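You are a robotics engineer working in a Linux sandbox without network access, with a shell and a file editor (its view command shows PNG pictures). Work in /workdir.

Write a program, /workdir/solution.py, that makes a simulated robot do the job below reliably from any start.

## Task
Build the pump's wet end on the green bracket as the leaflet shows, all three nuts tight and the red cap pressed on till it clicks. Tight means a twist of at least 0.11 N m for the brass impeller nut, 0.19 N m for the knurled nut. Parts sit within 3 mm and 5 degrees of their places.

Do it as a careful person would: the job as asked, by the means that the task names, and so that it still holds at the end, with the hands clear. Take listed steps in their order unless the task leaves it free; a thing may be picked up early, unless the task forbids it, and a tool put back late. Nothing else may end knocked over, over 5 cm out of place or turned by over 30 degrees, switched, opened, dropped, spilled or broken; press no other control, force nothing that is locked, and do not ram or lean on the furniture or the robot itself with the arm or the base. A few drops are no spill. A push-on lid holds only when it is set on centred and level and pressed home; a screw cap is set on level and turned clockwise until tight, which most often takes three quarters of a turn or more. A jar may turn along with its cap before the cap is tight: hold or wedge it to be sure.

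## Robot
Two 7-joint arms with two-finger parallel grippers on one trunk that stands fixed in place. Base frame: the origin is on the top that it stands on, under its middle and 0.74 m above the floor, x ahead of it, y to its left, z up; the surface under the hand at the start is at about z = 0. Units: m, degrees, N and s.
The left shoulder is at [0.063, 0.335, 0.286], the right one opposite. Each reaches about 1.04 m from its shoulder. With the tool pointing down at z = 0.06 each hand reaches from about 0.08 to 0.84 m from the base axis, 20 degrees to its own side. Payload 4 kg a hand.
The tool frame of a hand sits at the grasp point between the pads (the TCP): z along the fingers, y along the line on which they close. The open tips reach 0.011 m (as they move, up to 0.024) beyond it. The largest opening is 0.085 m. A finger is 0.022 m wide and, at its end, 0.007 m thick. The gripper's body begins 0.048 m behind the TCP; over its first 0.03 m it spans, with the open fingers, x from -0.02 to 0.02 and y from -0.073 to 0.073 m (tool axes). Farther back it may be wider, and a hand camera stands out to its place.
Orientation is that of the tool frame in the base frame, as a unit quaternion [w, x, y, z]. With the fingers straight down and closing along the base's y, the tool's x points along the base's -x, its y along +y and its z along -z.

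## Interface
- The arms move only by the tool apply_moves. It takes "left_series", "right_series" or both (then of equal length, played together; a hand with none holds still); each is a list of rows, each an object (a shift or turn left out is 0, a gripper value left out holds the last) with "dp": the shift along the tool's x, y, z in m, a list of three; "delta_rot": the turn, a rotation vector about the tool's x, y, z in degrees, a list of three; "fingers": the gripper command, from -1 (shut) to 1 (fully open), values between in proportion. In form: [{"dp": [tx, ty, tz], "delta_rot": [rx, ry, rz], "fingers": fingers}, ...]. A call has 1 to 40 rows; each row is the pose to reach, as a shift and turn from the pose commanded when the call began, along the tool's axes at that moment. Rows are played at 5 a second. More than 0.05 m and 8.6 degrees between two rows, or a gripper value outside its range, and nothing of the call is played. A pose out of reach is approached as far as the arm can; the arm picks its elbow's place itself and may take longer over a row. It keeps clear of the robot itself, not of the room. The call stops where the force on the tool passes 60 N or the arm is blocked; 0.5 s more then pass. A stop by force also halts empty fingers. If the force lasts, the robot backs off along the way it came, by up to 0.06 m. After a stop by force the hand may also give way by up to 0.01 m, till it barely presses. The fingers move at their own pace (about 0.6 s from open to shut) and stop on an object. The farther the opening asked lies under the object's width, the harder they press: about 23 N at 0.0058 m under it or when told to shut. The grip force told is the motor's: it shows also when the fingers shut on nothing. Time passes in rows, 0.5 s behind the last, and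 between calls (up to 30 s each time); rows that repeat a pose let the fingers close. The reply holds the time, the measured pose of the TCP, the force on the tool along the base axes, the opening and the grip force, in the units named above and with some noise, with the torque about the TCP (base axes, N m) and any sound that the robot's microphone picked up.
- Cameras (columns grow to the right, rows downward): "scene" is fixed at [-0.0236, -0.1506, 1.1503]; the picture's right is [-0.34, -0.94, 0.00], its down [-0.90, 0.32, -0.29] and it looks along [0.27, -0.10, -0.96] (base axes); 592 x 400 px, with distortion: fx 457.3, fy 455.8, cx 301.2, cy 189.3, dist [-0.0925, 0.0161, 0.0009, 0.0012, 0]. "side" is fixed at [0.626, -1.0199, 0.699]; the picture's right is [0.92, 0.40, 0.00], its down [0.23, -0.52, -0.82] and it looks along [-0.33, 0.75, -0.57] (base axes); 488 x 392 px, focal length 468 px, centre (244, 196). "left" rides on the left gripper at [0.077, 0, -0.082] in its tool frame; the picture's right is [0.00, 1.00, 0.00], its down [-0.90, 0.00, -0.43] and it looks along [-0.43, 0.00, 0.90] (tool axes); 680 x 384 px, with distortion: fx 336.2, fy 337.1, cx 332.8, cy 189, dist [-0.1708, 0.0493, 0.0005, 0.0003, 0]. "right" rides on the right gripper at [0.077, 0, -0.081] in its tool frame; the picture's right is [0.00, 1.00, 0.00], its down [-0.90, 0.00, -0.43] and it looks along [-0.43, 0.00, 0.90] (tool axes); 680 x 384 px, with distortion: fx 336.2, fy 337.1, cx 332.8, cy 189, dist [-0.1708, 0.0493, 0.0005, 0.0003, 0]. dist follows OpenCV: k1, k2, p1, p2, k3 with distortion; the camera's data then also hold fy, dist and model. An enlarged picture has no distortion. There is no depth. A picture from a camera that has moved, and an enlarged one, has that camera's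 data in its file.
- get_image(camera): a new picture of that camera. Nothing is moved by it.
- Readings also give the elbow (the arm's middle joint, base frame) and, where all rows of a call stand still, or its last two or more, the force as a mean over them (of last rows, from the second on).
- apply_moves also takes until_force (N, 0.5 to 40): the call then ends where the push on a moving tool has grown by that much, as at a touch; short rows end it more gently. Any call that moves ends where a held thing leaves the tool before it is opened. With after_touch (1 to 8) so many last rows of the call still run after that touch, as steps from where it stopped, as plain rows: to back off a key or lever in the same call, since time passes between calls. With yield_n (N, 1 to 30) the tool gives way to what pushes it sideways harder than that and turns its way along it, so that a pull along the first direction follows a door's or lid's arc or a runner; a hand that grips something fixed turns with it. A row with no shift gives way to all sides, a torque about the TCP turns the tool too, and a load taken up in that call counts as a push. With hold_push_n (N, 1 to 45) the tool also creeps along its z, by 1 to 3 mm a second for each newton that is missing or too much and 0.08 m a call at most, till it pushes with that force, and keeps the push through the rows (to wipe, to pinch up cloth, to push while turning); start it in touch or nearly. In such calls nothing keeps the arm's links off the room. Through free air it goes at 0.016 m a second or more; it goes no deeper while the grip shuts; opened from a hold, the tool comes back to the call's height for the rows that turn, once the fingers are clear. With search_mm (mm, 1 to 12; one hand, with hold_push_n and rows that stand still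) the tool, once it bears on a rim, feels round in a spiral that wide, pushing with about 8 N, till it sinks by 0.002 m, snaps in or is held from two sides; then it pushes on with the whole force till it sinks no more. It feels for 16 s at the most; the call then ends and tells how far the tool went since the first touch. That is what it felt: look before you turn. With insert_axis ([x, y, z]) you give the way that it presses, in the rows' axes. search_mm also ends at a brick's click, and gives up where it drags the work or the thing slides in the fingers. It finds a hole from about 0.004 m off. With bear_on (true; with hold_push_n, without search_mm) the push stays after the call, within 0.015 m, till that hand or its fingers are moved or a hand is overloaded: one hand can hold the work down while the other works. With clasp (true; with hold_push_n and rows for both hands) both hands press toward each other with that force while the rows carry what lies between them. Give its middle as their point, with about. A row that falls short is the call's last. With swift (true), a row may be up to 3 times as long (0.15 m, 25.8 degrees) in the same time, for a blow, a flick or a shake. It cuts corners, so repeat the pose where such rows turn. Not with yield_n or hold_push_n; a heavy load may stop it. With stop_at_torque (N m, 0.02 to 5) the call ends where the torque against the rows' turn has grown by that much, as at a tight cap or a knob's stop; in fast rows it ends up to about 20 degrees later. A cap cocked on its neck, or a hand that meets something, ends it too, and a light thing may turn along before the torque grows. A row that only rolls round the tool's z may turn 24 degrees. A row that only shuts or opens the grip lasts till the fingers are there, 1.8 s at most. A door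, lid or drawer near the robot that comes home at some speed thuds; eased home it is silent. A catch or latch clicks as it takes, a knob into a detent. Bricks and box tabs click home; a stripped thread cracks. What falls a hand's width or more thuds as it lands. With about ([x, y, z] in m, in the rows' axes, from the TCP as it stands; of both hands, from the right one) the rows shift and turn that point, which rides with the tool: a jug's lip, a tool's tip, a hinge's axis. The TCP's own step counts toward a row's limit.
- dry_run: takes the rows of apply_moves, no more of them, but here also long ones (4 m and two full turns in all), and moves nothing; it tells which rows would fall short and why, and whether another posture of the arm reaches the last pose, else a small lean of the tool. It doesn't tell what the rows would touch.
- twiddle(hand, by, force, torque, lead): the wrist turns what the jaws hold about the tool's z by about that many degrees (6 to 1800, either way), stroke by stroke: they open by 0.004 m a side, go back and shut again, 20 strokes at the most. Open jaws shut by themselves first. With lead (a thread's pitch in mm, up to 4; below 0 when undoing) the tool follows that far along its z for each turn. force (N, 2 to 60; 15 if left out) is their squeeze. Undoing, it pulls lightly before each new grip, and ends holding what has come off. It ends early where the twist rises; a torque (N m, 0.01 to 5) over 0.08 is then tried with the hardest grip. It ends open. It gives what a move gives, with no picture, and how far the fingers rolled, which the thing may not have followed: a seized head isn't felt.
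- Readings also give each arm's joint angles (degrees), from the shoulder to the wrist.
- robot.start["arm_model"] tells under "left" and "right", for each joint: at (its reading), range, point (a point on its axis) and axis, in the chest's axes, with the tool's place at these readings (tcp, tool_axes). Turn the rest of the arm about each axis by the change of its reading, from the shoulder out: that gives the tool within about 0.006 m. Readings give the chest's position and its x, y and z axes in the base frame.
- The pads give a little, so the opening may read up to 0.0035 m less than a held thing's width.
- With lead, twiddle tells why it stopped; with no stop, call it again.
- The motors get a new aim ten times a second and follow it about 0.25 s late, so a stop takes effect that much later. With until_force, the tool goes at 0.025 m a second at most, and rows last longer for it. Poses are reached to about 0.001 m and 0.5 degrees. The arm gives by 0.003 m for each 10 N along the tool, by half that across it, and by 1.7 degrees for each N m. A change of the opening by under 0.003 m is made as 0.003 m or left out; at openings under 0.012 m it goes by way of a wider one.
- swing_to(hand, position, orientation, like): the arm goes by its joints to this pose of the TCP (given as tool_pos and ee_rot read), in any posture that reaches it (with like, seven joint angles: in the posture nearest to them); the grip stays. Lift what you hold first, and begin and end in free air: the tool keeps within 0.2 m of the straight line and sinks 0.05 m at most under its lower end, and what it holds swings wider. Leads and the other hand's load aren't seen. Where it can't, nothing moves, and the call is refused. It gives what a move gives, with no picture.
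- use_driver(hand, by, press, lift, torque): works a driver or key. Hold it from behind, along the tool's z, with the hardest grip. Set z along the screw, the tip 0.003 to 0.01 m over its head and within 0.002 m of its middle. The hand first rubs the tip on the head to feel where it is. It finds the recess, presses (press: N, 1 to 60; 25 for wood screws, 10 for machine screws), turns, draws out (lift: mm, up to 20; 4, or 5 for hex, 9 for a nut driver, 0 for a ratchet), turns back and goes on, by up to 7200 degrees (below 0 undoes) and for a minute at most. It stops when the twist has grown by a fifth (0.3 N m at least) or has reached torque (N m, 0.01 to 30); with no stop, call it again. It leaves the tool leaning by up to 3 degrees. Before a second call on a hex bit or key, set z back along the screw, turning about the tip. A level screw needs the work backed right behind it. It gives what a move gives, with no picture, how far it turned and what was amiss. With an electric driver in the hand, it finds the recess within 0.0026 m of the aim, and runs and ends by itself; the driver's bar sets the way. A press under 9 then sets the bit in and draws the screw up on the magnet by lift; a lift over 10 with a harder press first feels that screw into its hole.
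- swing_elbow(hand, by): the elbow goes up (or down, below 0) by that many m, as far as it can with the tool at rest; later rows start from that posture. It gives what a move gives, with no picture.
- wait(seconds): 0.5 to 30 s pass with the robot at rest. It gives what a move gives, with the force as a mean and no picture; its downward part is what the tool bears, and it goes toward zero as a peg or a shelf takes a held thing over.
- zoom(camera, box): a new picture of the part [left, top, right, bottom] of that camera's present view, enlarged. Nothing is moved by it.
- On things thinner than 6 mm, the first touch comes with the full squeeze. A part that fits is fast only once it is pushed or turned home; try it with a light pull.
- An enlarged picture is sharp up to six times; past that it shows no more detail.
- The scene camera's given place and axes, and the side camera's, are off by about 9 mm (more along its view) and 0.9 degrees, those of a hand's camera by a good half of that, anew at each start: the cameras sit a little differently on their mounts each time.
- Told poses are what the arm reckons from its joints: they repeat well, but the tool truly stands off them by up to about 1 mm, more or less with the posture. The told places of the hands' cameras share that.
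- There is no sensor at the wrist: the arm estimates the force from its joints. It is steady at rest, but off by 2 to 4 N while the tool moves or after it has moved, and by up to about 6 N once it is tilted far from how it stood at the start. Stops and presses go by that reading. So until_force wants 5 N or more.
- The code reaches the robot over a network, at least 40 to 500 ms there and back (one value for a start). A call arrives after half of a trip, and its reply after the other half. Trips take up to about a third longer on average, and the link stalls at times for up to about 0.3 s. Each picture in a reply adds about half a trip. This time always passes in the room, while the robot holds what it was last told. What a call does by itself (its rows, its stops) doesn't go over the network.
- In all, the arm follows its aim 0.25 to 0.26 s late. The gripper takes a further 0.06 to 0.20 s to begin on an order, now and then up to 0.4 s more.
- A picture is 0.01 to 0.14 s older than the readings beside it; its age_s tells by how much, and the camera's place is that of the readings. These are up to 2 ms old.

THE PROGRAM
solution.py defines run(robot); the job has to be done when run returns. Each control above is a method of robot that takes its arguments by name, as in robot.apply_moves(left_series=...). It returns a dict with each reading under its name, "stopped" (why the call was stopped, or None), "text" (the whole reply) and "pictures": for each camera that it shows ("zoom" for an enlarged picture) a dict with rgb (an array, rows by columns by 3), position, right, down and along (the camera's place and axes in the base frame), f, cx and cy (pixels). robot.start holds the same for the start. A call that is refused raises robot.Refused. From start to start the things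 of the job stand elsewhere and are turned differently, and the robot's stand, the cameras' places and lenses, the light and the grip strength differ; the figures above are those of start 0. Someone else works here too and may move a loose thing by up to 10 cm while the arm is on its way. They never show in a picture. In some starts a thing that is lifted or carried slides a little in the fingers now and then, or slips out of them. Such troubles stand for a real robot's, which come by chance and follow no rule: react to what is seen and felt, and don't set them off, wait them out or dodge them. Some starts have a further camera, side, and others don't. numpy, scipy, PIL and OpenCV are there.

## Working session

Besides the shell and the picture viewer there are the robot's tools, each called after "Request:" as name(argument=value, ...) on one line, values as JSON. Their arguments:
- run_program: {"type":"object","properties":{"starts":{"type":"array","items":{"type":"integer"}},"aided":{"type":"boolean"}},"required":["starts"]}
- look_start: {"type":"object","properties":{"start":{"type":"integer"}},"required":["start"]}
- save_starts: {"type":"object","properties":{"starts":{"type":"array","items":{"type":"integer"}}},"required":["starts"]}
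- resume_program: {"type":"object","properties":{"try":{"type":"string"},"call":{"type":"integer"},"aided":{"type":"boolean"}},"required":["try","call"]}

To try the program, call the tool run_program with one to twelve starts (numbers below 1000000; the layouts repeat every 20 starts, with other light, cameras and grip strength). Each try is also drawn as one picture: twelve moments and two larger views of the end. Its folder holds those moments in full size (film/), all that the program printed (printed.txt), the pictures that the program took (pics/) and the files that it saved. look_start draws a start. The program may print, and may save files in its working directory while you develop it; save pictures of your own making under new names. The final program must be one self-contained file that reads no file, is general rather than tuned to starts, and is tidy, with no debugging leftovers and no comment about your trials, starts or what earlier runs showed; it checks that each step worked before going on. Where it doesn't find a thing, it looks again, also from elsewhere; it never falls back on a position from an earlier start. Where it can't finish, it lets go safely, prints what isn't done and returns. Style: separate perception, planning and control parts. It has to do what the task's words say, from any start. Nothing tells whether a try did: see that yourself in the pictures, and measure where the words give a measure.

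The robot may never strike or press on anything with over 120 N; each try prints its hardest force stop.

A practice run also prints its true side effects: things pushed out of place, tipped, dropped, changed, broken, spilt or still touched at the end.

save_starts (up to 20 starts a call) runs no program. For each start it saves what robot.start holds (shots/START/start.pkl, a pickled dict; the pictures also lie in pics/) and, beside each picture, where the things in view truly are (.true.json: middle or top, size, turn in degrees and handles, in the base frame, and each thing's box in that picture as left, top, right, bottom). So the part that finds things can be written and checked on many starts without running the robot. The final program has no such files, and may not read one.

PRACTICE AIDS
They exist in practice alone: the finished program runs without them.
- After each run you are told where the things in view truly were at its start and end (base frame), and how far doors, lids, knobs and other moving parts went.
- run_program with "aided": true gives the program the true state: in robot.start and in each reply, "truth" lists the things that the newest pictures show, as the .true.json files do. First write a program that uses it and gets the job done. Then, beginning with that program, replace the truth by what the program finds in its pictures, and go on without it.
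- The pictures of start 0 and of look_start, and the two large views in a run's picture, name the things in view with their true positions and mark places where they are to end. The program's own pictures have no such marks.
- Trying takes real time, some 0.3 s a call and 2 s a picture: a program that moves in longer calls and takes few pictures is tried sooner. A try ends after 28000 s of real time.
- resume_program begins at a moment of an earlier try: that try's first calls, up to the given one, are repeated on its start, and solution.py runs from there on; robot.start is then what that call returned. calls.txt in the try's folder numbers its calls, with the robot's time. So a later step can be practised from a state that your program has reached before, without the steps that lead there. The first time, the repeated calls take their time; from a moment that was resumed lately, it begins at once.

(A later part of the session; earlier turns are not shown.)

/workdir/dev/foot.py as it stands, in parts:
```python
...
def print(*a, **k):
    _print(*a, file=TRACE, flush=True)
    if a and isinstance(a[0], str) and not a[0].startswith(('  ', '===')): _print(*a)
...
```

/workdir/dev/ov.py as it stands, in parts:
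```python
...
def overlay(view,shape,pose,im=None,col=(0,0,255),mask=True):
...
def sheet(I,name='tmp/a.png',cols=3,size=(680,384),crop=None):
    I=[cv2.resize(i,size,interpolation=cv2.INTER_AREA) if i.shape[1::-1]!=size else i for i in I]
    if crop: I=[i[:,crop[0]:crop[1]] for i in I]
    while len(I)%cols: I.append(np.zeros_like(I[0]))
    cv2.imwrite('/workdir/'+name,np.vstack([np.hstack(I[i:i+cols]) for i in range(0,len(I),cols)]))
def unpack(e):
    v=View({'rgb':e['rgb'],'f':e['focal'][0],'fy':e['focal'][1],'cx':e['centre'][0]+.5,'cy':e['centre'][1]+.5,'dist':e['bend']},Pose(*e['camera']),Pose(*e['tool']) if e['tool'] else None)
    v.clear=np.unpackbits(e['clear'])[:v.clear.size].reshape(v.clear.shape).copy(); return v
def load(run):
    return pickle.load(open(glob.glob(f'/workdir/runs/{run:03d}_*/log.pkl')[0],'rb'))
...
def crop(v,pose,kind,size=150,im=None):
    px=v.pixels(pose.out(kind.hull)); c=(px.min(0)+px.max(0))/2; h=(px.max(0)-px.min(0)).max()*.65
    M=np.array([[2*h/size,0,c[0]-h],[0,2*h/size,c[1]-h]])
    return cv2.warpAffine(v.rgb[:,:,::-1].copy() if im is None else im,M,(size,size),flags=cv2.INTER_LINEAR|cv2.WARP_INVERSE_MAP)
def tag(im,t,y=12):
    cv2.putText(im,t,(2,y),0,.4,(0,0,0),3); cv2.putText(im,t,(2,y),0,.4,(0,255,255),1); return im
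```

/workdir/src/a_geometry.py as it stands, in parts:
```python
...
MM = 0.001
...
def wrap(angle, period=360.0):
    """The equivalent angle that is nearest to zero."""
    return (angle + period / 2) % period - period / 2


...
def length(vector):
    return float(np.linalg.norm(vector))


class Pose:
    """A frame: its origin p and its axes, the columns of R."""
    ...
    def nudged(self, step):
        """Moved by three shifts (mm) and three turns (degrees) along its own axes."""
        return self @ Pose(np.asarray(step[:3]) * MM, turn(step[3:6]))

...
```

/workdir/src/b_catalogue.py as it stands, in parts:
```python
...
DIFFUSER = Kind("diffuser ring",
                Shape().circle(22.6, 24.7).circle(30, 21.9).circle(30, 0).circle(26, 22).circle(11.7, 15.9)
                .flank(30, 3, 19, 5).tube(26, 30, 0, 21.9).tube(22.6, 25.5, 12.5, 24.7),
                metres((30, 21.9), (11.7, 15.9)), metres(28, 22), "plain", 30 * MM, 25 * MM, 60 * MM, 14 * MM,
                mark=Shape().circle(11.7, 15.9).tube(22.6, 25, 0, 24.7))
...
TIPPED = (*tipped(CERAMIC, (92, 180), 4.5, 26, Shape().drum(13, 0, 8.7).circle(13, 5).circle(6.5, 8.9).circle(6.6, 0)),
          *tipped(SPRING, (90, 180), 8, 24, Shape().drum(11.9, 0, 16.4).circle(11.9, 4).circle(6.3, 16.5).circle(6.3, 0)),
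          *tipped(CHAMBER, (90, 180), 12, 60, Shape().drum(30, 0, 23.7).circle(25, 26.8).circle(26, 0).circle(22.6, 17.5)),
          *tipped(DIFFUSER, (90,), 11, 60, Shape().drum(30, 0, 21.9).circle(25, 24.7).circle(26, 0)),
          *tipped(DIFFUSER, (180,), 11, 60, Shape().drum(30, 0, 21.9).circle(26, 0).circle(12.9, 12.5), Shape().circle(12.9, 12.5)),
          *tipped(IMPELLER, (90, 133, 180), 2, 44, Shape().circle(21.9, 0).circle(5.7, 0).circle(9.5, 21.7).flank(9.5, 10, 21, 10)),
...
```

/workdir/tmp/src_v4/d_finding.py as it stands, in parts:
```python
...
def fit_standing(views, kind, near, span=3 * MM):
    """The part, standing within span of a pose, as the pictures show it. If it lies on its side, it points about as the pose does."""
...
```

Request:
run_program(starts=[60,64,67,68,69,70,77,91], aided=true)

```text
start 60: the program ran to its end; ended at 2400 s after 2162 calls; force stops 0; side effects: none; picture: runs/033_start60/film.png
truly, at the start (base frame, m): ceramic seal ring middle [0.322, 0.009, 0.005], turned -21.0 degrees; spring seal middle [0.243, -0.159, 0.008], turned 63.0 degrees; steel seal chamber middle [0.12, 0.189, 0.014], turned 18.0 degrees; impeller middle [0.108, -0.118, 0.011], turned -20.0 degrees; impeller middle [0.16, -0.17, 0.011], turned 139.0 degrees; impeller middle [0.19, -0.092, 0.011], turned -131.0 degrees; diffuser ring middle [0.275, -0.426, 0.013], turned 15.0 degrees; diffuser ring middle [0.56, -0.439, 0.013], turned 135.0 degrees; inlet cover middle [0.58, -0.252, 0.027], turned 70.0 degrees; brass impeller nut middle [0.5, -0.164, 0.008], turned 28.0 degrees; knurled nut middle [0.715, -0.413, 0.009], turned -132.0 degrees; knurled nut middle [0.473, -0.293, 0.009], turned 126.0 degrees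; red dust cap middle [0.461, -0.03, 0.008], turned 44.0 degrees; leaflet middle [0.586, 0.077, 0.133], turned -46.0 degrees
truly, at the end (base frame, m): spring seal middle [0.367, -0.127, 0.051], turned 46.0 degrees; steel seal chamber middle [0.368, -0.128, 0.048], turned 108.0 degrees; impeller middle [0.368, -0.127, 0.093], turned 13.0 degrees; impeller middle [0.16, -0.17, 0.011], turned 139.0 degrees; impeller middle [0.368, -0.127, 0.071], turned -165.0 degrees; diffuser ring middle [0.22, 0.017, 0.03], turned -25.0 degrees; diffuser ring middle [0.368, -0.128, 0.071], turned 114.0 degrees; inlet cover middle [0.58, -0.252, 0.027], turned 70.0 degrees; brass impeller nut middle [0.5, -0.164, 0.008], turned 28.0 degrees; knurled nut middle [0.715, -0.413, 0.009], turned -132.0 degrees; knurled nut middle [0.473, -0.293, 0.009], turned 126.0 degrees; red dust cap middle [0.461, -0.03, 0.008], turned 44.0 degrees
Trouble with the ceramic seal ring: it is no longer as it was.
Trouble with the diffuser ring: the diffuser ring left the fingers.
Trouble with the diffuser ring: it is no longer as it was.
Trouble with the diffuser ring: it is no longer as it was.
Trouble with the diffuser ring: it is no longer as it was.
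Trouble with the diffuser ring: it is no longer as it was.
Trouble with the diffuser ring: none is to be seen within reach.
Trouble with the diffuser ring: none is to be seen within reach.
Trouble with the diffuser ring: none is to be seen within reach.
Trouble with the diffuser ring: it is no longer as it was.
Trouble with the diffuser ring: it is no longer as it was.
Trouble with the diffuser ring: it is no longer as it was.
Trouble with the diffuser ring: it is no longer as it was.
Trouble with the diffuser ring: it is no longer as it was.
Trouble with the diffuser ring: it is no longer as it was.
Trouble with the diffuser ring: it is no longer as it was.
Trouble with the diffuser ring: it is no longer as it was.
Trouble with the diffuser ring: none is to be seen within reach.
Trouble with the diffuser ring: it is no longer as it was.
Trouble with the diffuser ring: none is to be seen within reach.
Trouble with the diffuser ring: it is no longer as it was.
Stopping: the diffuser ring could not be managed.
Not done: diffuser ring, impeller, brass nut, inlet cover, knurled nut, knurled nut, red cap.
real 2417 cpu 835

start 64: the program ran to its end; ended at 1288 s after 588 calls; force stops 0; side effects: none; picture: runs/033_start64/film.png
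truly, at the start (base frame, m): ceramic seal ring middle [0.392, 0.352, 0.005], turned 25.0 degrees; spring seal middle [0.324, 0.45, 0.008], turned 96.0 degrees; steel seal chamber middle [0.451, 0.277, 0.014], turned 22.0 degrees; impeller middle [0.473, 0.084, 0.011], turned -172.0 degrees; impeller middle [0.438, 0.532, 0.011], turned -170.0 degrees; impeller middle [0.199, 0.384, 0.011], turned 50.0 degrees; diffuser ring middle [0.456, -0.203, 0.013], turned 32.0 degrees; diffuser ring middle [0.118, -0.062, 0.013], turned -129.0 degrees; inlet cover middle [0.332, 0.03, 0.027], turned 171.0 degrees; brass impeller nut middle [0.212, 0.057, 0.008], turned 63.0 degrees; knurled nut middle [0.45, 0.167, 0.009], turned 14.0 degrees; knurled nut middle [0.256, -0.195, 0.009], turned -138.0 degrees; red dust cap middle [0.201, 0.297, 0.008], turned -97.0 degrees; leaflet middle [0.624, 0.274, 0.133], turned -89.0 degrees
truly, at the end (base frame, m): ceramic seal ring middle [0.32, 0.201, 0.038], turned 22.0 degrees; spring seal middle [0.32, 0.2, 0.051], turned -8.0 degrees; steel seal chamber middle [0.32, 0.2, 0.048], turned 98.0 degrees; impeller middle [0.32, 0.2, 0.114], turned -150.0 degrees; impeller middle [0.32, 0.2, 0.07], turned -30.0 degrees; diffuser ring middle [0.32, 0.2, 0.093], turned -47.0 degrees; diffuser ring middle [0.32, 0.2, 0.071], turned -180.0 degrees; inlet cover middle [0.319, 0.2, 0.129], turned -90.0 degrees; brass impeller nut middle [0.32, 0.2, 0.134], turned 85.0 degrees; knurled nut middle [0.32, 0.148, 0.127], turned -93.0 degrees; knurled nut middle [0.32, 0.252, 0.126], turned -153.0 degrees; red dust cap middle [0.319, 0.2, 0.152], turned -156.0 degrees; leaflet middle [0.624, 0.274, 0.133], turned -89.0 degrees
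Trouble with the diffuser ring: it is no longer as it was.
Trouble with the impeller: the impeller left the fingers.
Trouble with the diffuser ring: it is no longer as it was.
Trouble with the diffuser ring: it is no longer as it was.
Trouble with the diffuser ring: it is no longer as it was.
The wet end is built.
real 952 cpu 69

start 67: the program ran to its end; ended at 1226 s after 498 calls; force stops 0; side effects: none; picture: runs/033_start67/film.png
truly, at the start (base frame, m): ceramic seal ring middle [0.219, 0.173, 0.005], turned -39.0 degrees; spring seal middle [0.283, 0.228, 0.008], turned -140.0 degrees; steel seal chamber middle [0.173, 0.36, 0.014], turned 2.0 degrees; impeller middle [0.393, 0.288, 0.011], turned -95.0 degrees; impeller middle [0.32, 0.453, 0.011], turned -164.0 degrees; impeller middle [0.458, 0.217, 0.011], turned 151.0 degrees; diffuser ring middle [0.217, -0.032, 0.013], turned -48.0 degrees; diffuser ring middle [0.291, -0.36, 0.013], turned -8.0 degrees; inlet cover middle [0.358, -0.167, 0.027], turned -47.0 degrees; brass impeller nut middle [0.179, 0.119, 0.008], turned 91.0 degrees; knurled nut middle [0.131, -0.23, 0.009], turned -5.0 degrees; knurled nut middle [0.374, -0.279, 0.009], turned -49.0 degrees; red dust cap middle [0.449, -0.025, 0.008], turned -162.0 degrees; diffuser carton middle [0.64, 0.63, 0.06], turned -86.0 degrees
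truly, at the end (base frame, m): ceramic seal ring middle [0.32, 0.099, 0.038], turned 7.0 degrees; spring seal middle [0.32, 0.1, 0.051], turned -85.0 degrees; steel seal chamber middle [0.32, 0.101, 0.048], turned 17.0 degrees; impeller middle [0.32, 0.1, 0.07], turned -150.0 degrees; impeller middle [0.32, 0.1, 0.114], turned 90.0 degrees; impeller middle [0.32, 0.1, 0.092], turned 150.0 degrees; diffuser ring middle [0.32, 0.1, 0.07], turned -62.0 degrees; diffuser ring middle [0.32, 0.101, 0.092], turned 114.0 degrees; inlet cover middle [0.319, 0.1, 0.129], turned -90.0 degrees; brass impeller nut middle [0.32, 0.1, 0.134], turned -54.0 degrees; knurled nut middle [0.32, 0.152, 0.126], turned 25.0 degrees; knurled nut middle [0.32, 0.048, 0.127], turned -110.0 degrees; red dust cap middle [0.319, 0.101, 0.152], turned -162.0 degrees
Trouble with the spring seal: it is no longer as it was.
The wet end is built.
real 888 cpu 48

start 68: the program ran to its end; ended at 1218 s after 497 calls; force stops 0; side effects: none; picture: runs/033_start68/film.png
truly, at the start (base frame, m): ceramic seal ring middle [0.422, 0.149, 0.005], turned 96.0 degrees; spring seal middle [0.294, -0.029, 0.008], turned -150.0 degrees; steel seal chamber middle [0.417, 0.249, 0.014], turned -123.0 degrees; impeller middle [0.314, 0.32, 0.011], turned 151.0 degrees; impeller middle [0.354, 0.417, 0.011], turned 36.0 degrees; impeller middle [0.238, 0.439, 0.011], turned -155.0 degrees; diffuser ring middle [0.235, -0.3, 0.013], turned -118.0 degrees; diffuser ring middle [0.094, -0.05, 0.013], turned -3.0 degrees; inlet cover middle [0.354, -0.149, 0.027], turned -129.0 degrees; brass impeller nut middle [0.219, 0.154, 0.008], turned 98.0 degrees; knurled nut middle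 [0.316, -0.277, 0.009], turned -28.0 degrees; knurled nut middle [0.207, -0.036, 0.009], turned -173.0 degrees; red dust cap middle [0.16, 0.151, 0.008], turned -88.0 degrees; leaflet middle [0.63, 0.078, 0.133], turned -90.0 degrees
truly, at the end (base frame, m): ceramic seal ring middle [0.32, 0.099, 0.038], turned 34.0 degrees; spring seal middle [0.32, 0.1, 0.051], turned 174.0 degrees; steel seal chamber middle [0.319, 0.1, 0.048], turned 177.0 degrees; impeller middle [0.32, 0.1, 0.092], turned 149.0 degrees; impeller middle [0.32, 0.1, 0.07], turned -91.0 degrees; impeller middle [0.32, 0.1, 0.114], turned 89.0 degrees; diffuser ring middle [0.32, 0.1, 0.07], turned 146.0 degrees; diffuser ring middle [0.32, 0.1, 0.092], turned -53.0 degrees; inlet cover middle [0.32, 0.1, 0.129], turned -90.0 degrees; knurled nut middle [0.32, 0.152, 0.126], turned -15.0 degrees; knurled nut middle [0.32, 0.048, 0.127], turned -69.0 degrees; red dust cap middle [0.32, 0.1, 0.152], turned -73.0 degrees
Trouble with the spring seal: it is no longer as it was.
The wet end is built.
real 881 cpu 39

start 69: the program ran to its end; ended at 1338 s after 475 calls; force stops 0; side effects: none; picture: runs/033_start69/film.png
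truly, at the start (base frame, m): ceramic seal ring middle [0.538, 0.107, 0.005], turned -108.0 degrees; spring seal middle [0.297, 0.204, 0.008], turned 75.0 degrees; steel seal chamber middle [0.349, 0.302, 0.014], turned -64.0 degrees; impeller middle [0.368, 0.445, 0.011], turned 121.0 degrees; impeller middle [0.541, 0.223, 0.011], turned -32.0 degrees; impeller middle [0.554, 0.415, 0.011], turned -91.0 degrees; diffuser ring middle [0.262, -0.138, 0.013], turned 41.0 degrees; diffuser ring middle [0.057, 0.175, 0.013], turned 179.0 degrees; inlet cover middle [0.117, -0.056, 0.027], turned 44.0 degrees; brass impeller nut middle [0.48, 0.07, 0.008], turned -124.0 degrees; knurled nut middle [0.173, -0.092, 0.009], turned -121.0 degrees; knurled nut middle [0.21, 0.1, 0.009], turned -70.0 degrees; red dust cap middle [0.34, -0.077, 0.008], turned -16.0 degrees; leaflet middle [0.581, -0.098, 0.133], turned -136.0 degrees
truly, at the end (base frame, m): ceramic seal ring middle [0.368, 0.128, 0.038], turned -94.0 degrees; spring seal middle [0.368, 0.128, 0.051], turned 26.0 degrees; steel seal chamber middle [0.368, 0.127, 0.048], turned -49.0 degrees; impeller middle [0.368, 0.127, 0.092], turned 45.0 degrees; impeller middle [0.368, 0.127, 0.114], turned -17.0 degrees; impeller middle [0.368, 0.127, 0.07], turned -75.0 degrees; diffuser ring middle [0.367, 0.127, 0.07], turned 80.0 degrees; diffuser ring middle [0.367, 0.127, 0.092], turned -101.0 degrees; inlet cover middle [0.367, 0.128, 0.129], turned 45.0 degrees; brass impeller nut middle [0.368, 0.127, 0.134], turned -25.0 degrees; knurled nut middle [0.331, 0.091, 0.127], turned 39.0 degrees; knurled nut middle [0.404, 0.164, 0.126], turned 7.0 degrees; red dust cap middle [0.367, 0.128, 0.152], turned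 -7.0 degrees
The wet end is built.
real 868 cpu 39

start 70: the program ran to its end; ended at 1489 s after 630 calls; force stops 0; side effects: none; picture: runs/033_start70/film.png
truly, at the start (base frame, m): ceramic seal ring middle [0.415, 0.143, 0.005], turned 41.0 degrees; spring seal middle [0.06, 0.07, 0.008], turned -20.0 degrees; steel seal chamber middle [0.404, -0.166, 0.014], turned 40.0 degrees; impeller middle [0.301, 0.112, 0.011], turned -37.0 degrees; impeller middle [0.169, 0.008, 0.011], turned -166.0 degrees; impeller middle [0.259, -0.096, 0.011], turned 19.0 degrees; diffuser ring middle [0.444, -0.075, 0.013], turned -88.0 degrees; diffuser ring middle [0.673, -0.025, 0.013], turned -78.0 degrees; inlet cover middle [0.768, 0.114, 0.027], turned -39.0 degrees; brass impeller nut middle [0.741, -0.079, 0.008], turned 153.0 degrees; knurled nut middle [0.522, 0.154, 0.009], turned -173.0 degrees; knurled nut middle [0.603, -0.031, 0.009], turned -100.0 degrees; red dust cap middle [0.622, -0.168, 0.008], turned -14.0 degrees; leaflet middle [0.431, 0.307, 0.133], turned -4.0 degrees
truly, at the end (base frame, m): ceramic seal ring middle [0.399, 0.02, 0.038], turned 83.0 degrees; spring seal middle [0.4, 0.02, 0.051], turned 13.0 degrees; steel seal chamber middle [0.4, 0.02, 0.048], turned 55.0 degrees; impeller middle [0.4, 0.02, 0.114], turned 179.0 degrees; impeller middle [0.4, 0.02, 0.07], turned -179.0 degrees; impeller middle [0.4, 0.02, 0.092], turned 0.0 degrees; diffuser ring middle [0.4, 0.02, 0.093], turned 16.0 degrees; diffuser ring middle [0.4, 0.02, 0.071], turned -51.0 degrees; inlet cover middle [0.4, 0.02, 0.129], turned 179.0 degrees; brass impeller nut middle [0.4, 0.02, 0.134], turned -96.0 degrees; knurled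 nut middle [0.348, 0.02, 0.126], turned 133.0 degrees; knurled nut middle [0.452, 0.02, 0.127], turned -166.0 degrees; red dust cap middle [0.4, 0.02, 0.152], turned 21.0 degrees; leaflet middle [0.431, 0.307, 0.133], turned -4.0 degrees
Trouble with the spring seal: it is no longer as it was.
Trouble with the impeller: the impeller left the fingers.
Trouble with the diffuser ring: the diffuser ring left the fingers.
The wet end is built.
real 1032 cpu 57

start 77: the program ran to its end; ended at 1595 s after 636 calls; force stops 0; side effects: none; picture: runs/033_start77/film.png
truly, at the start (base frame, m): ceramic seal ring middle [0.668, 0.202, 0.005], turned -155.0 degrees; spring seal middle [0.371, 0.251, 0.008], turned 116.0 degrees; steel seal chamber middle [0.486, 0.406, 0.014], turned 50.0 degrees; impeller middle [0.544, 0.13, 0.011], turned 136.0 degrees; impeller middle [0.169, 0.138, 0.011], turned -120.0 degrees; impeller middle [0.436, 0.169, 0.011], turned 132.0 degrees; diffuser ring middle [0.124, -0.063, 0.013], turned -139.0 degrees; diffuser ring middle [0.42, -0.008, 0.013], turned -84.0 degrees; inlet cover middle [-0.072, -0.15, 0.027], turned -45.0 degrees; brass impeller nut middle [0.323, 0.172, 0.008], turned -68.0 degrees; knurled nut middle [0.155, -0.27, 0.009], turned -162.0 degrees; knurled nut middle [0.161, -0.133, 0.009], turned 154.0 degrees; red dust cap middle [0.262, 0.276, 0.008], turned 160.0 degrees; leaflet middle [0.564, -0.109, 0.133], turned -135.0 degrees
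truly, at the end (base frame, m): ceramic seal ring middle [0.297, 0.057, 0.038], turned 138.0 degrees; spring seal middle [0.297, 0.056, 0.051], turned 18.0 degrees; steel seal chamber middle [0.297, 0.057, 0.048], turned 79.0 degrees; impeller middle [0.297, 0.057, 0.07], turned 165.0 degrees; impeller middle [0.297, 0.057, 0.114], turned -76.0 degrees; impeller middle [0.297, 0.057, 0.092], turned 165.0 degrees; diffuser ring middle [0.297, 0.057, 0.092], turned 141.0 degrees; diffuser ring middle [0.297, 0.056, 0.071], turned -119.0 degrees; inlet cover middle [0.297, 0.056, 0.129], turned 44.0 degrees; brass impeller nut middle [0.297, 0.057, 0.134], turned 0.0 degrees; knurled nut middle [0.334, 0.093, 0.126], turned -50.0 degrees; knurled nut middle [0.26, 0.02, 0.127], turned -3.0 degrees; red dust cap middle [0.297, 0.057, 0.152], turned 128.0 degrees
Trouble with the knurled nut: it does not go down.
The wet end is built.
real 1110 cpu 46

start 91: the program ran to its end; ended at 1240 s after 503 calls; force stops 0; side effects: none; picture: runs/033_start91/film.png
truly, at the start (base frame, m): ceramic seal ring middle [0.077, 0.157, 0.005], turned 49.0 degrees; spring seal middle [0.172, 0.232, 0.008], turned 122.0 degrees; steel seal chamber middle [-0.065, 0.231, 0.014], turned 109.0 degrees; impeller middle [0.341, 0.022, 0.011], turned 159.0 degrees; impeller middle [0.315, 0.108, 0.011], turned -57.0 degrees; impeller middle [0.033, -0.107, 0.011], turned -72.0 degrees; diffuser ring middle [0.176, -0.09, 0.013], turned -151.0 degrees; diffuser ring middle [0.372, -0.386, 0.013], turned -152.0 degrees; inlet cover middle [0.414, -0.144, 0.027], turned -66.0 degrees; brass impeller nut middle [0.085, 0.107, 0.008], turned 101.0 degrees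; knurled nut middle [0.287, -0.252, 0.009], turned -106.0 degrees; knurled nut middle [0.574, -0.069, 0.009], turned 130.0 degrees; red dust cap middle [0.57, -0.318, 0.008], turned 59.0 degrees; leaflet middle [0.462, 0.216, 0.133], turned -47.0 degrees
truly, at the end (base frame, m): ceramic seal ring middle [0.227, 0.014, 0.038], turned -135.0 degrees; spring seal middle [0.226, 0.014, 0.051], turned 105.0 degrees; steel seal chamber middle [0.226, 0.014, 0.048], turned 138.0 degrees; impeller middle [0.226, 0.014, 0.092], turned -166.0 degrees; impeller middle [0.226, 0.014, 0.07], turned -45.0 degrees; impeller middle [0.226, 0.015, 0.114], turned -166.0 degrees; diffuser ring middle [0.226, 0.014, 0.093], turned 124.0 degrees; diffuser ring middle [0.226, 0.015, 0.071], turned -12.0 degrees; inlet cover middle [0.226, 0.014, 0.129], turned -45.0 degrees; brass impeller nut middle [0.226, 0.014, 0.134], turned -49.0 degrees; knurled nut middle [0.263, -0.023, 0.127], turned 96.0 degrees; knurled nut middle [0.189, 0.051, 0.126], turned 74.0 degrees; red dust cap middle [0.226, 0.014, 0.152], turned 124.0 degrees; leaflet middle [0.462, 0.216, 0.133], turned -47.0 degrees
The wet end is built.
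real 870 cpu 41
```

```bash
cd /workdir && n=$(grep -an 'left the fingers' runs/033_start60/trace.txt | head -1 | cut -d: -f1); sed -n "$((n-2)),\$p" runs/033_start60/trace.txt | grep -a -v '> None\|apply\|swing\| dry ' | cut -c1-190 | head -60
```

```text
Trouble with the diffuser ring: the diffuser ring left the fingers.
  recognise [('diffu', 0.71), ('diffu', 0.68)] [229.0, -75.0] -> diffuser ring90 [227.3, -73.3, -1.7] yaw=-41.3 tilt=0.0 s=0.77  | true-est [1.7, -0.7, 1.7] tilt 90
  scan 4 9.3 s; missing {}
  recognise [('diffu', 0.77)] [227.0, -73.0] -> diffuser ring90 [226.6, -72.7, -1.6] yaw=-41.4 tilt=0.0 s=0.63  | true-est [2.4, -1.3, 1.6] tilt 90
  take left lean=0 yaw=139 cost=223 suits=False
  scan 1 0.4 s; missing {}
  close diffuser ring90 [226.6, -72.7, -1.6] yaw=-41.4 tilt=0.0 s=0.63  | true-est [2.4, -1.3, 1.6] tilt 90
  close diffuser ring90 [226.6, -72.7, -1.6] yaw=-41.4 tilt=0.0 s=0.63  | true-est [2.4, -1.3, 1.6] tilt 90
  recognise [('diffu', 1.0)] [227.0, 18.0] -> diffuser ring90 [225.6, 20.5, -1.3] yaw=103.6 tilt=0.0 s=0.71  | true-est [1.4, -2.5, 0.3] tilt 90
Trouble with the diffuser ring: it is no longer as it was.
  recognise [('diffu', 0.71)] [226.0, 21.0] -> diffuser ring90 [227.0, 19.3, -1.1] yaw=-76.4 tilt=0.0 s=0.71  | true-est [-0.0, -1.3, 0.1] tilt 90
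Trouble with the diffuser ring: it is no longer as it was.
  recognise [('diffu', 0.71)] [227.0, 19.0] -> diffuser ring90 [225.3, 20.1, -1.3] yaw=103.5 tilt=0.0 s=0.70  | true-est [1.7, -2.1, 0.3] tilt 90
Trouble with the diffuser ring: it is no longer as it was.
  recognise [('diffu', 0.52), ('diffu', 0.39)] [220.0, 20.0] -> diffuser ring90 [225.7, 18.8, -0.4] yaw=-76.3 tilt=0.0 s=0.65  | true-est [1.3, -0.8, -0.6] tilt 90
  recognise [('diffu', 0.15), ('diffu', 0.15)] [269.0, -110.0] -> diffuser ring90 [285.0, -111.1, -0.0] yaw=46.0 tilt=0.0 s=0.63  | true-est [83.0, -16.9, 41.0] tilt 0
  scan 4 10.8 s; missing {}
Trouble with the diffuser ring: it is no longer as it was.
  recognise [('diffu', 0.53), ('diffu', 0.47)] [238.0, 20.0] -> diffuser ring90 [225.6, 19.4, -1.5] yaw=-76.5 tilt=0.0 s=0.68  | true-est [1.4, -1.4, 0.5] tilt 90
  scan 4 7.2 s; missing {'diffuser ring': 1}
  recognise [('diffu', 0.56), ('knurl', 0.38)] [234.0, 20.0] -> diffuser ring90 [225.9, 19.2, -1.8] yaw=-76.3 tilt=0.0 s=0.67  | true-est [1.1, -1.2, 0.8] tilt 90
  scan 4 6.2 s; missing {'diffuser ring': 1}
  recognise [('diffu', 0.51), ('diffu', 0.47)] [218.0, 20.0] -> diffuser ring90 [225.5, 18.5, -0.1] yaw=-76.3 tilt=0.0 s=0.61  | true-est [1.5, -0.5, -0.9] tilt 90
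  scan 4 9.0 s; missing {'diffuser ring': 1}
  recognise [('red c', 0.93), ('red c', 0.63)] [461.0, -31.0] -> red cap [461.4, -30.9, 0.1] yaw=0.0 tilt=0.0 s=0.80  | true-est [-0.4, 0.9, 0.4] tilt 0
  recognise [('diffu', 0.82), ('inlet', 0.75)] [584.0, -253.0] -> inlet cover [580.4, -252.9, -1.3] yaw=70.1 tilt=0.0 s=0.81  | true-est [-0.4, 0.9, 1.3] tilt 0
  recognise [('knurl', 0.79), ('diffu', 0.49)] [474.0, -294.0] -> knurled nut [472.4, -293.6, -0.4] yaw=12.6 tilt=0.0 s=0.54  | true-est [0.6, 0.6, 0.9] tilt 0
  recognise [('impel', 0.79), ('diffu', 0.74)] [161.0, -171.0] -> impeller [160.4, -170.4, -0.5] yaw=48.0 tilt=0.0 s=0.81  | true-est [-0.4, 0.4, 0.5] tilt 0
  recognise [('diffu', 0.71), ('impel', 0.61)] [228.0, 23.0] -> diffuser ring90 [226.4, 19.1, -1.4] yaw=-76.4 tilt=0.0 s=0.68  | true-est [0.6, -1.1, 0.4] tilt 90
  recognise [('brass', 0.66), ('diffu', 0.32)] [500.0, -165.0] -> brass nut [500.1, -164.6, -0.1] yaw=57.0 tilt=0.0 s=0.68  | true-est [-0.1, 0.6, -0.2] tilt 0
  scan 4 12.5 s; missing {'diffuser ring': 1, 'knurled nut': 1}
  recognise [('diffu', 0.47), ('knurl', 0.35)] [233.0, 20.0] -> diffuser ring90 [226.0, 19.2, -1.4] yaw=-76.7 tilt=0.0 s=0.67  | true-est [1.0, -1.2, 0.4] tilt 90
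  scan 4 7.1 s; missing {'diffuser ring': 1, 'knurled nut': 1}
  recognise [('diffu', 0.48), ('knurl', 0.43)] [212.0, 19.0] -> diffuser ring90 [225.8, 18.9, -0.5] yaw=-76.2 tilt=0.0 s=0.52  | true-est [1.2, -0.9, -0.5] tilt 90
  scan 4 9.4 s; missing {'diffuser ring': 1, 'knurled nut': 1}
  scan 4 4.3 s; missing {'diffuser ring': 1, 'knurled nut': 1}
  recognise [('diffu', 0.46), ('knurl', 0.39)] [214.0, 18.0] -> diffuser ring90 [226.3, 19.0, -1.3] yaw=-75.7 tilt=0.0 s=0.62  | true-est [0.7, -1.0, 0.3] tilt 90
  scan 4 8.9 s; missing {'diffuser ring': 1, 'knurled nut': 1}
  recognise [('knurl', 0.7), ('diffu', 0.5)] [719.0, -411.0] -> knurled nut [717.2, -412.6, -0.3] yaw=10.0 tilt=0.0 s=0.55  | true-est [-2.2, -0.4, 0.8] tilt 0
  scan 4 7.2 s; missing {'diffuser ring': 1}
  recognise [('diffu', 0.46), ('diffu', 0.44)] [225.0, 20.0] -> diffuser ring90 [226.7, 19.7, -0.4] yaw=-76.4 tilt=0.0 s=0.62  | true-est [0.3, -1.7, -0.6] tilt 90
  scan 4 7.5 s; missing {'diffuser ring': 1}
  recognise [('diffu', 0.44), ('diffu', 0.42)] [223.0, 20.0] -> diffuser ring90 [226.8, 19.7, -0.5] yaw=-76.4 tilt=0.0 s=0.62  | true-est [0.2, -1.7, -0.5] tilt 90
  scan 4 7.3 s; missing {'diffuser ring': 1}
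  recognise [('diffu', 0.49), ('knurl', 0.34)] [239.0, 20.0] -> diffuser ring90 [227.1, 20.0, -1.2] yaw=-76.6 tilt=0.0 s=0.64  | true-est [-0.1, -2.0, 0.2] tilt 90
  scan 4 7.1 s; missing {'diffuser ring': 1}
  recognise [('diffu', 0.47), ('diffu', 0.45)] [224.0, 20.0] -> diffuser ring90 [226.7, 19.8, -0.4] yaw=-76.3 tilt=0.0 s=0.61  | true-est [0.3, -1.8, -0.6] tilt 90
  scan 4 7.3 s; missing {'diffuser ring': 1}
  recognise [('knurl', 0.56), ('knurl', 0.56)] [596.0, -206.0] -> knurled nut [598.1, -205.6, -0.1] yaw=10.0 tilt=0.0 s=0.32  | true-est [-125.1, -87.4, 0.6] tilt 0
  scan 4 9.6 s; missing {'diffuser ring': 1}
  recognise [('diffu', 0.65), ('diffu', 0.4)] [253.0, 4.0] -> diffuser ring90 [266.7, 5.1, 0.0] yaw=-151.9 tilt=0.0 s=0.43  | true-est [-39.7, 12.9, -1.0] tilt 90
  scan 4 5.7 s; missing {}
Trouble with the diffuser ring: none is to be seen within reach.
  scan 4 4.9 s; missing {'diffuser ring': 1}
  scan 4 5.0 s; missing {'diffuser ring': 1}
  scan 4 8.7 s; missing {'diffuser ring': 1}
  recognise [('red c', 0.95), ('red c', 0.55)] [463.0, -30.0] -> red cap [461.9, -30.6, 0.8] yaw=0.0 tilt=0.0 s=0.85  | true-est [-0.9, 0.6, -0.3] tilt 0
  recognise [('impel', 0.78), ('impel', 0.77)] [161.0, -169.0] -> impeller [160.5, -169.5, -0.5] yaw=48.1 tilt=0.0 s=0.81  | true-est [-0.5, -0.5, 0.5] tilt 0
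  recognise [('diffu', 0.77), ('inlet', 0.73)] [584.0, -250.0] -> inlet cover [580.4, -253.6, -1.1] yaw=69.8 tilt=0.0 s=0.84  | true-est [-0.4, 1.6, 1.1] tilt 0
  recognise [('brass', 0.74), ('diffu', 0.32)] [501.0, -164.0] -> brass nut [500.5, -164.2, -0.1] yaw=56.8 tilt=0.0 s=0.73  | true-est [-0.5, 0.2, -0.2] tilt 0
```

```bash
cd /workdir && cat src/d_*.py | sed -n '1,143p'
```

```text
# ======================================================================================
# Perception: finding the bracket, the parts and the furniture
# ======================================================================================

@dataclass(eq=False)
class Thing:
    kind: Kind
    pose: Pose
    score: float = 1.0
    doubted: bool = False  # whether tries to take it have come to nothing

    @property
    def is_sure(self):
        return self.score >= 0.42 and not self.doubted


def has_colour(colours, name):
    """Which of the RGB values pass for the named colour, whatever the light."""
    r, g, b = np.moveaxis(np.asarray(colours, float) + 2, -1, 0)
    high, low = np.maximum(np.maximum(r, g), b), np.minimum(np.minimum(r, g), b)
    return {"green": lambda: (g > 1.13 * r) & (g > 0.95 * b) & (b > r),
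            "red": lambda: (r > 1.35 * g) & (r > 1.35 * b) & (g < 1.3 * b),
            "brass": lambda: (r > 1.35 * b) & (g > 1.2 * b) & (r > 0.98 * g),
            "plain": lambda: high < 1.6 * low}[name]()


def colour_share(view, kind, pose):
    colours = view.colours(pose.out(ring_points(*kind.face)))
    return float(has_colour(colours, kind.colour).mean()) if len(colours) >= 6 else 0.0


class TopView:
    """A picture laid out on a level plane, in which level circles are round and can be searched for."""
    HEIGHT = 16 * MM

    def __init__(self, view, spread=1.15):
        self.view, self.eye = view, view.camera.p
        far = spread * self.eye[2]
        ground = np.r_[self.eye[:2], self.HEIGHT] + shift_grid(far, far / 40)
        ground = ground[view.lens.holds(view.pixels(ground))]
        self.empty = len(ground) < 4
        if self.empty:
            return
        self.step = max(0.7 * MM, 0.9 / view.scale(ground.mean(0)))
        self.origin = ground[:, :2].min(0) - far / 40
        xs, ys = (np.arange(a, b, self.step) for a, b in zip(self.origin, ground[:, :2].max(0) + far / 40))
        pixels = view.pixels(np.stack(np.meshgrid(xs, ys, [self.HEIGHT]), -1)[:, :, 0])
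        shown = cv2.erode(view.shows(pixels).astype(np.uint8), np.ones((3, 3), np.uint8))
        self.field = edge_field(sample(view.tone(0.8), pixels), 3.5) * shown[..., None]

    def ring_scores(self, radius, height):
        """For each cell, how well a circle over it, at that height, is borne out."""
        grow = (self.eye[2] - self.HEIGHT) / (self.eye[2] - height)
        cells = radius * grow / self.step
        y, x = np.mgrid[-int(cells) - 2:int(cells) + 3, -int(cells) - 2:int(cells) + 3]
        band, angle = np.clip(1.2 - np.abs(np.hypot(x, y) - cells), 0, 1), 2 * np.arctan2(y, x)
        scores = sum(cv2.filter2D(self.field[..., i], -1, band * wave / band.sum(), borderType=cv2.BORDER_CONSTANT)
                     for i, wave in enumerate((np.cos(angle), np.sin(angle))))
        shift = (self.eye[:2] - self.origin) / self.step * (1 - grow)
        return cv2.warpAffine(scores, np.c_[np.eye(2) * grow, shift], scores.shape[::-1],
                              flags=cv2.INTER_LINEAR | cv2.WARP_INVERSE_MAP)

    def peaks(self, kind, scores, least, apart):
        """Parts at the cells that score best within so many cells round them, best first."""
        rows, columns = np.nonzero((scores > least) & (scores >= cv2.dilate(scores, np.ones((int(apart) * 2 + 1,) * 2, np.uint8))))
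        things = [Thing(kind, Pose([*(self.origin + self.step * np.array([c, r])), 0]), float(scores[r, c]))
                  for r, c in zip(rows, columns)]
        return sorted(things, key=lambda thing: -thing.score)

    def candidates(self, kind, least, most=5):
        """Where a part of this kind may stand, going by its circles and its colour."""
        if self.empty:
            return []
        scores = np.mean([self.ring_scores(*ring) for ring in kind.rings], axis=0)
        things = self.peaks(kind, scores, least, kind.rings[0][0] / self.step)[:40]
        return [thing for thing in things if colour_share(self.view, kind, thing.pose) > 0.5][:most]

    def lumps(self, kind, most=8):
        """Where a part of this kind may lie in any way, going by edges of all directions that crowd together."""
        if self.empty:
            return []
        size = min(kind.radius, 0.03) / self.step
        field = self.field * np.linalg.norm(self.field, axis=-1, keepdims=True)
        crowd, drift = (cv2.GaussianBlur(image, (0, 0), 0.8 * size) for image in (np.linalg.norm(field, axis=-1), field))
        return self.peaks(kind, (crowd - 0.8 * np.linalg.norm(drift, axis=-1)) * size / 15, 0.15, size)[:most]


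def fit_standing(views, kind, near, span=3 * MM):
    """The part, standing within span of a pose, as the pictures show it. If it lies on its side, it points about as the pose does."""
    grain, pose = max(0.4 * MM, span / 12, 0.7 / views[0].scale(near.p)), near
    if kind.lies:
        pose = best_of(views, kind.shape, pose, shift_grid(span, 1.5 * grain), np.arange(-45, 45, 7.5), 1.5 * grain)
        pose = best_of(views, kind.shape, pose, shift_grid(5 * MM, grain / 2), np.arange(-4, 5, 2), grain / 2)
    else:
        pose = best_of(views, kind.shape, pose, shift_grid(span, grain), grain=grain)
        if kind.period:
            turns = np.arange(0, kind.period, min(4.0, kind.period / 6))
            pose = best_of(views, kind.shape, pose, shift_grid(3 * grain, grain), turns, grain)
    pose = refine(views, kind.shape, pose, [2, 2, 0.7, 0, 0, 4 if kind.period else 0])
    return Thing(kind, pose, match_score(views, kind.shape, pose))


LOOK_ALIKES = ((CERAMIC, SPRING, KNURLED_NUT), (CHAMBER, DIFFUSER))


def has_dark_foot(view, kind, pose):
    """Whether a seal in this pose is darker round its foot than round its top or, seen end on, darker than the bench."""
    eye = pose.into(view.camera.p)
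    if length(eye[:2]) > 0.36 * abs(eye[2]):
        flank = np.array([direction(heading(eye) + by) * kind.radius + UP * z for by in range(-60, 61, 6) for z in metres(1, 2, 3)])
        foot, other, rank = flank, flank + UP * (kind.height - 4 * MM), 85
    else:
        foot, other, rank = ring_points(9.5 * MM, 0), ring_points(1.5 * kind.radius, kind.height), 50
    foot, other = (view.colours(pose.out(points)) for points in (foot, other))
    return bool(foot.size and other.size and np.percentile(foot, rank) < 0.75 * np.percentile(other, rank))


def shows_mark(view, thing):
    """Whether the view shows the part's mark; None if it has none in sight."""
    kind = thing.kind
    if kind is not kind.part and kind.part.dark_foot:
        return has_dark_foot(view, kind.part, thing.pose @ kind.attitude)
    if kind.mark and len(view.edges(kind.mark, thing.pose)[0]) > 0.6 * len(kind.mark.points):
        return match_score([view], kind.mark, thing.pose) > (0.12 if kind.lies else 0.25)
    return None


def is_borne_out(view, thing, least_if_faint=0.28):
    """Whether the view shows the part's edges, and its mark if that is in sight."""
    return (thing.is_sure or thing.kind.faint and thing.score > least_if_faint) and shows_mark(view, thing) is not False


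def recognise(view, guesses, span, possible):
    """Which of the possible kinds stands where the guesses say, be it one that they name or one that looks like it; or None."""
    places = {guess.kind.part: guess.pose for guess in guesses[::-1]}
    for guess, family in product(guesses, LOOK_ALIKES):
        if guess.kind.part in family:
            places = {**dict.fromkeys(family, guess.pose), **places}
    fits = [fit_standing([view], kind, places[kind.part].nudged([0, 0, 0, 0, 0, by]), span)
            for kind in possible if kind.part in places for by in (range(0, 360, 90) if kind.lies else (0,))]
    fits = [fit for fit in fits if is_borne_out(view, fit)]
    return max(fits, key=lambda fit: fit.score + fit.kind.mark_worth * bool(shows_mark(view, fit)), default=None)
```

```bash
cd /workdir && cat > tmp/s3.py <<'E'
exec(open('/workdir/dev/ov.py').read())
L=[e for e in pickle.load(open('/workdir/runs/033_start60/log.pkl','rb')) if e['tag']=='rec' and e.get('kind')=='diffuser ring' and e['lie']==90]
K=[k for k in TIPPED if k.part is DIFFUSER][0]; I=[]
good=[e for e in L if length(e['pose'][0][:2]-[.226,.019])<.006]; bad=[e for e in L if e not in good] if 0 else [e for e in L if length(e['pose'][0][:2]-[.226,.019])>=.006]
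print(len(good),len(bad),[round(e['score'],2) for e in bad])
for e in bad[:2]+good[:8]+bad[2:10]:
    v=unpack(e); P=Pose(*e['pose']); S=[fit_standing([v],K,P.nudged([0,0,0,0,0,b]),8*MM).score for b in (0,180)]
    I.append(tag(crop(v,P,K,230,overlay(v,K.shape,P,mask=False)),f"{wrap(P.yaw):.0f} {S[0]:.2f} flip {S[1]:.2f}"))
sheet(I,cols=6,size=(230,230))
E
python tmp/s3.py
```

```text
139 38 [0.77, 0.63, 0.63, 0.43, 0.43, 0.43, 0.43, 0.42, 0.64, 0.43, 0.44, 0.62, 0.44, 0.43, 0.42, 0.43, 0.44, 0.69, 0.6, 0.64, 0.7, 0.55, 0.59, 0.46, 0.5, 0.58, 0.66, 0.54, 0.58, 0.54, 0.69, 0.69, 0.45, 0.43, 0.42, 0.42, 0.48, 0.57]
```

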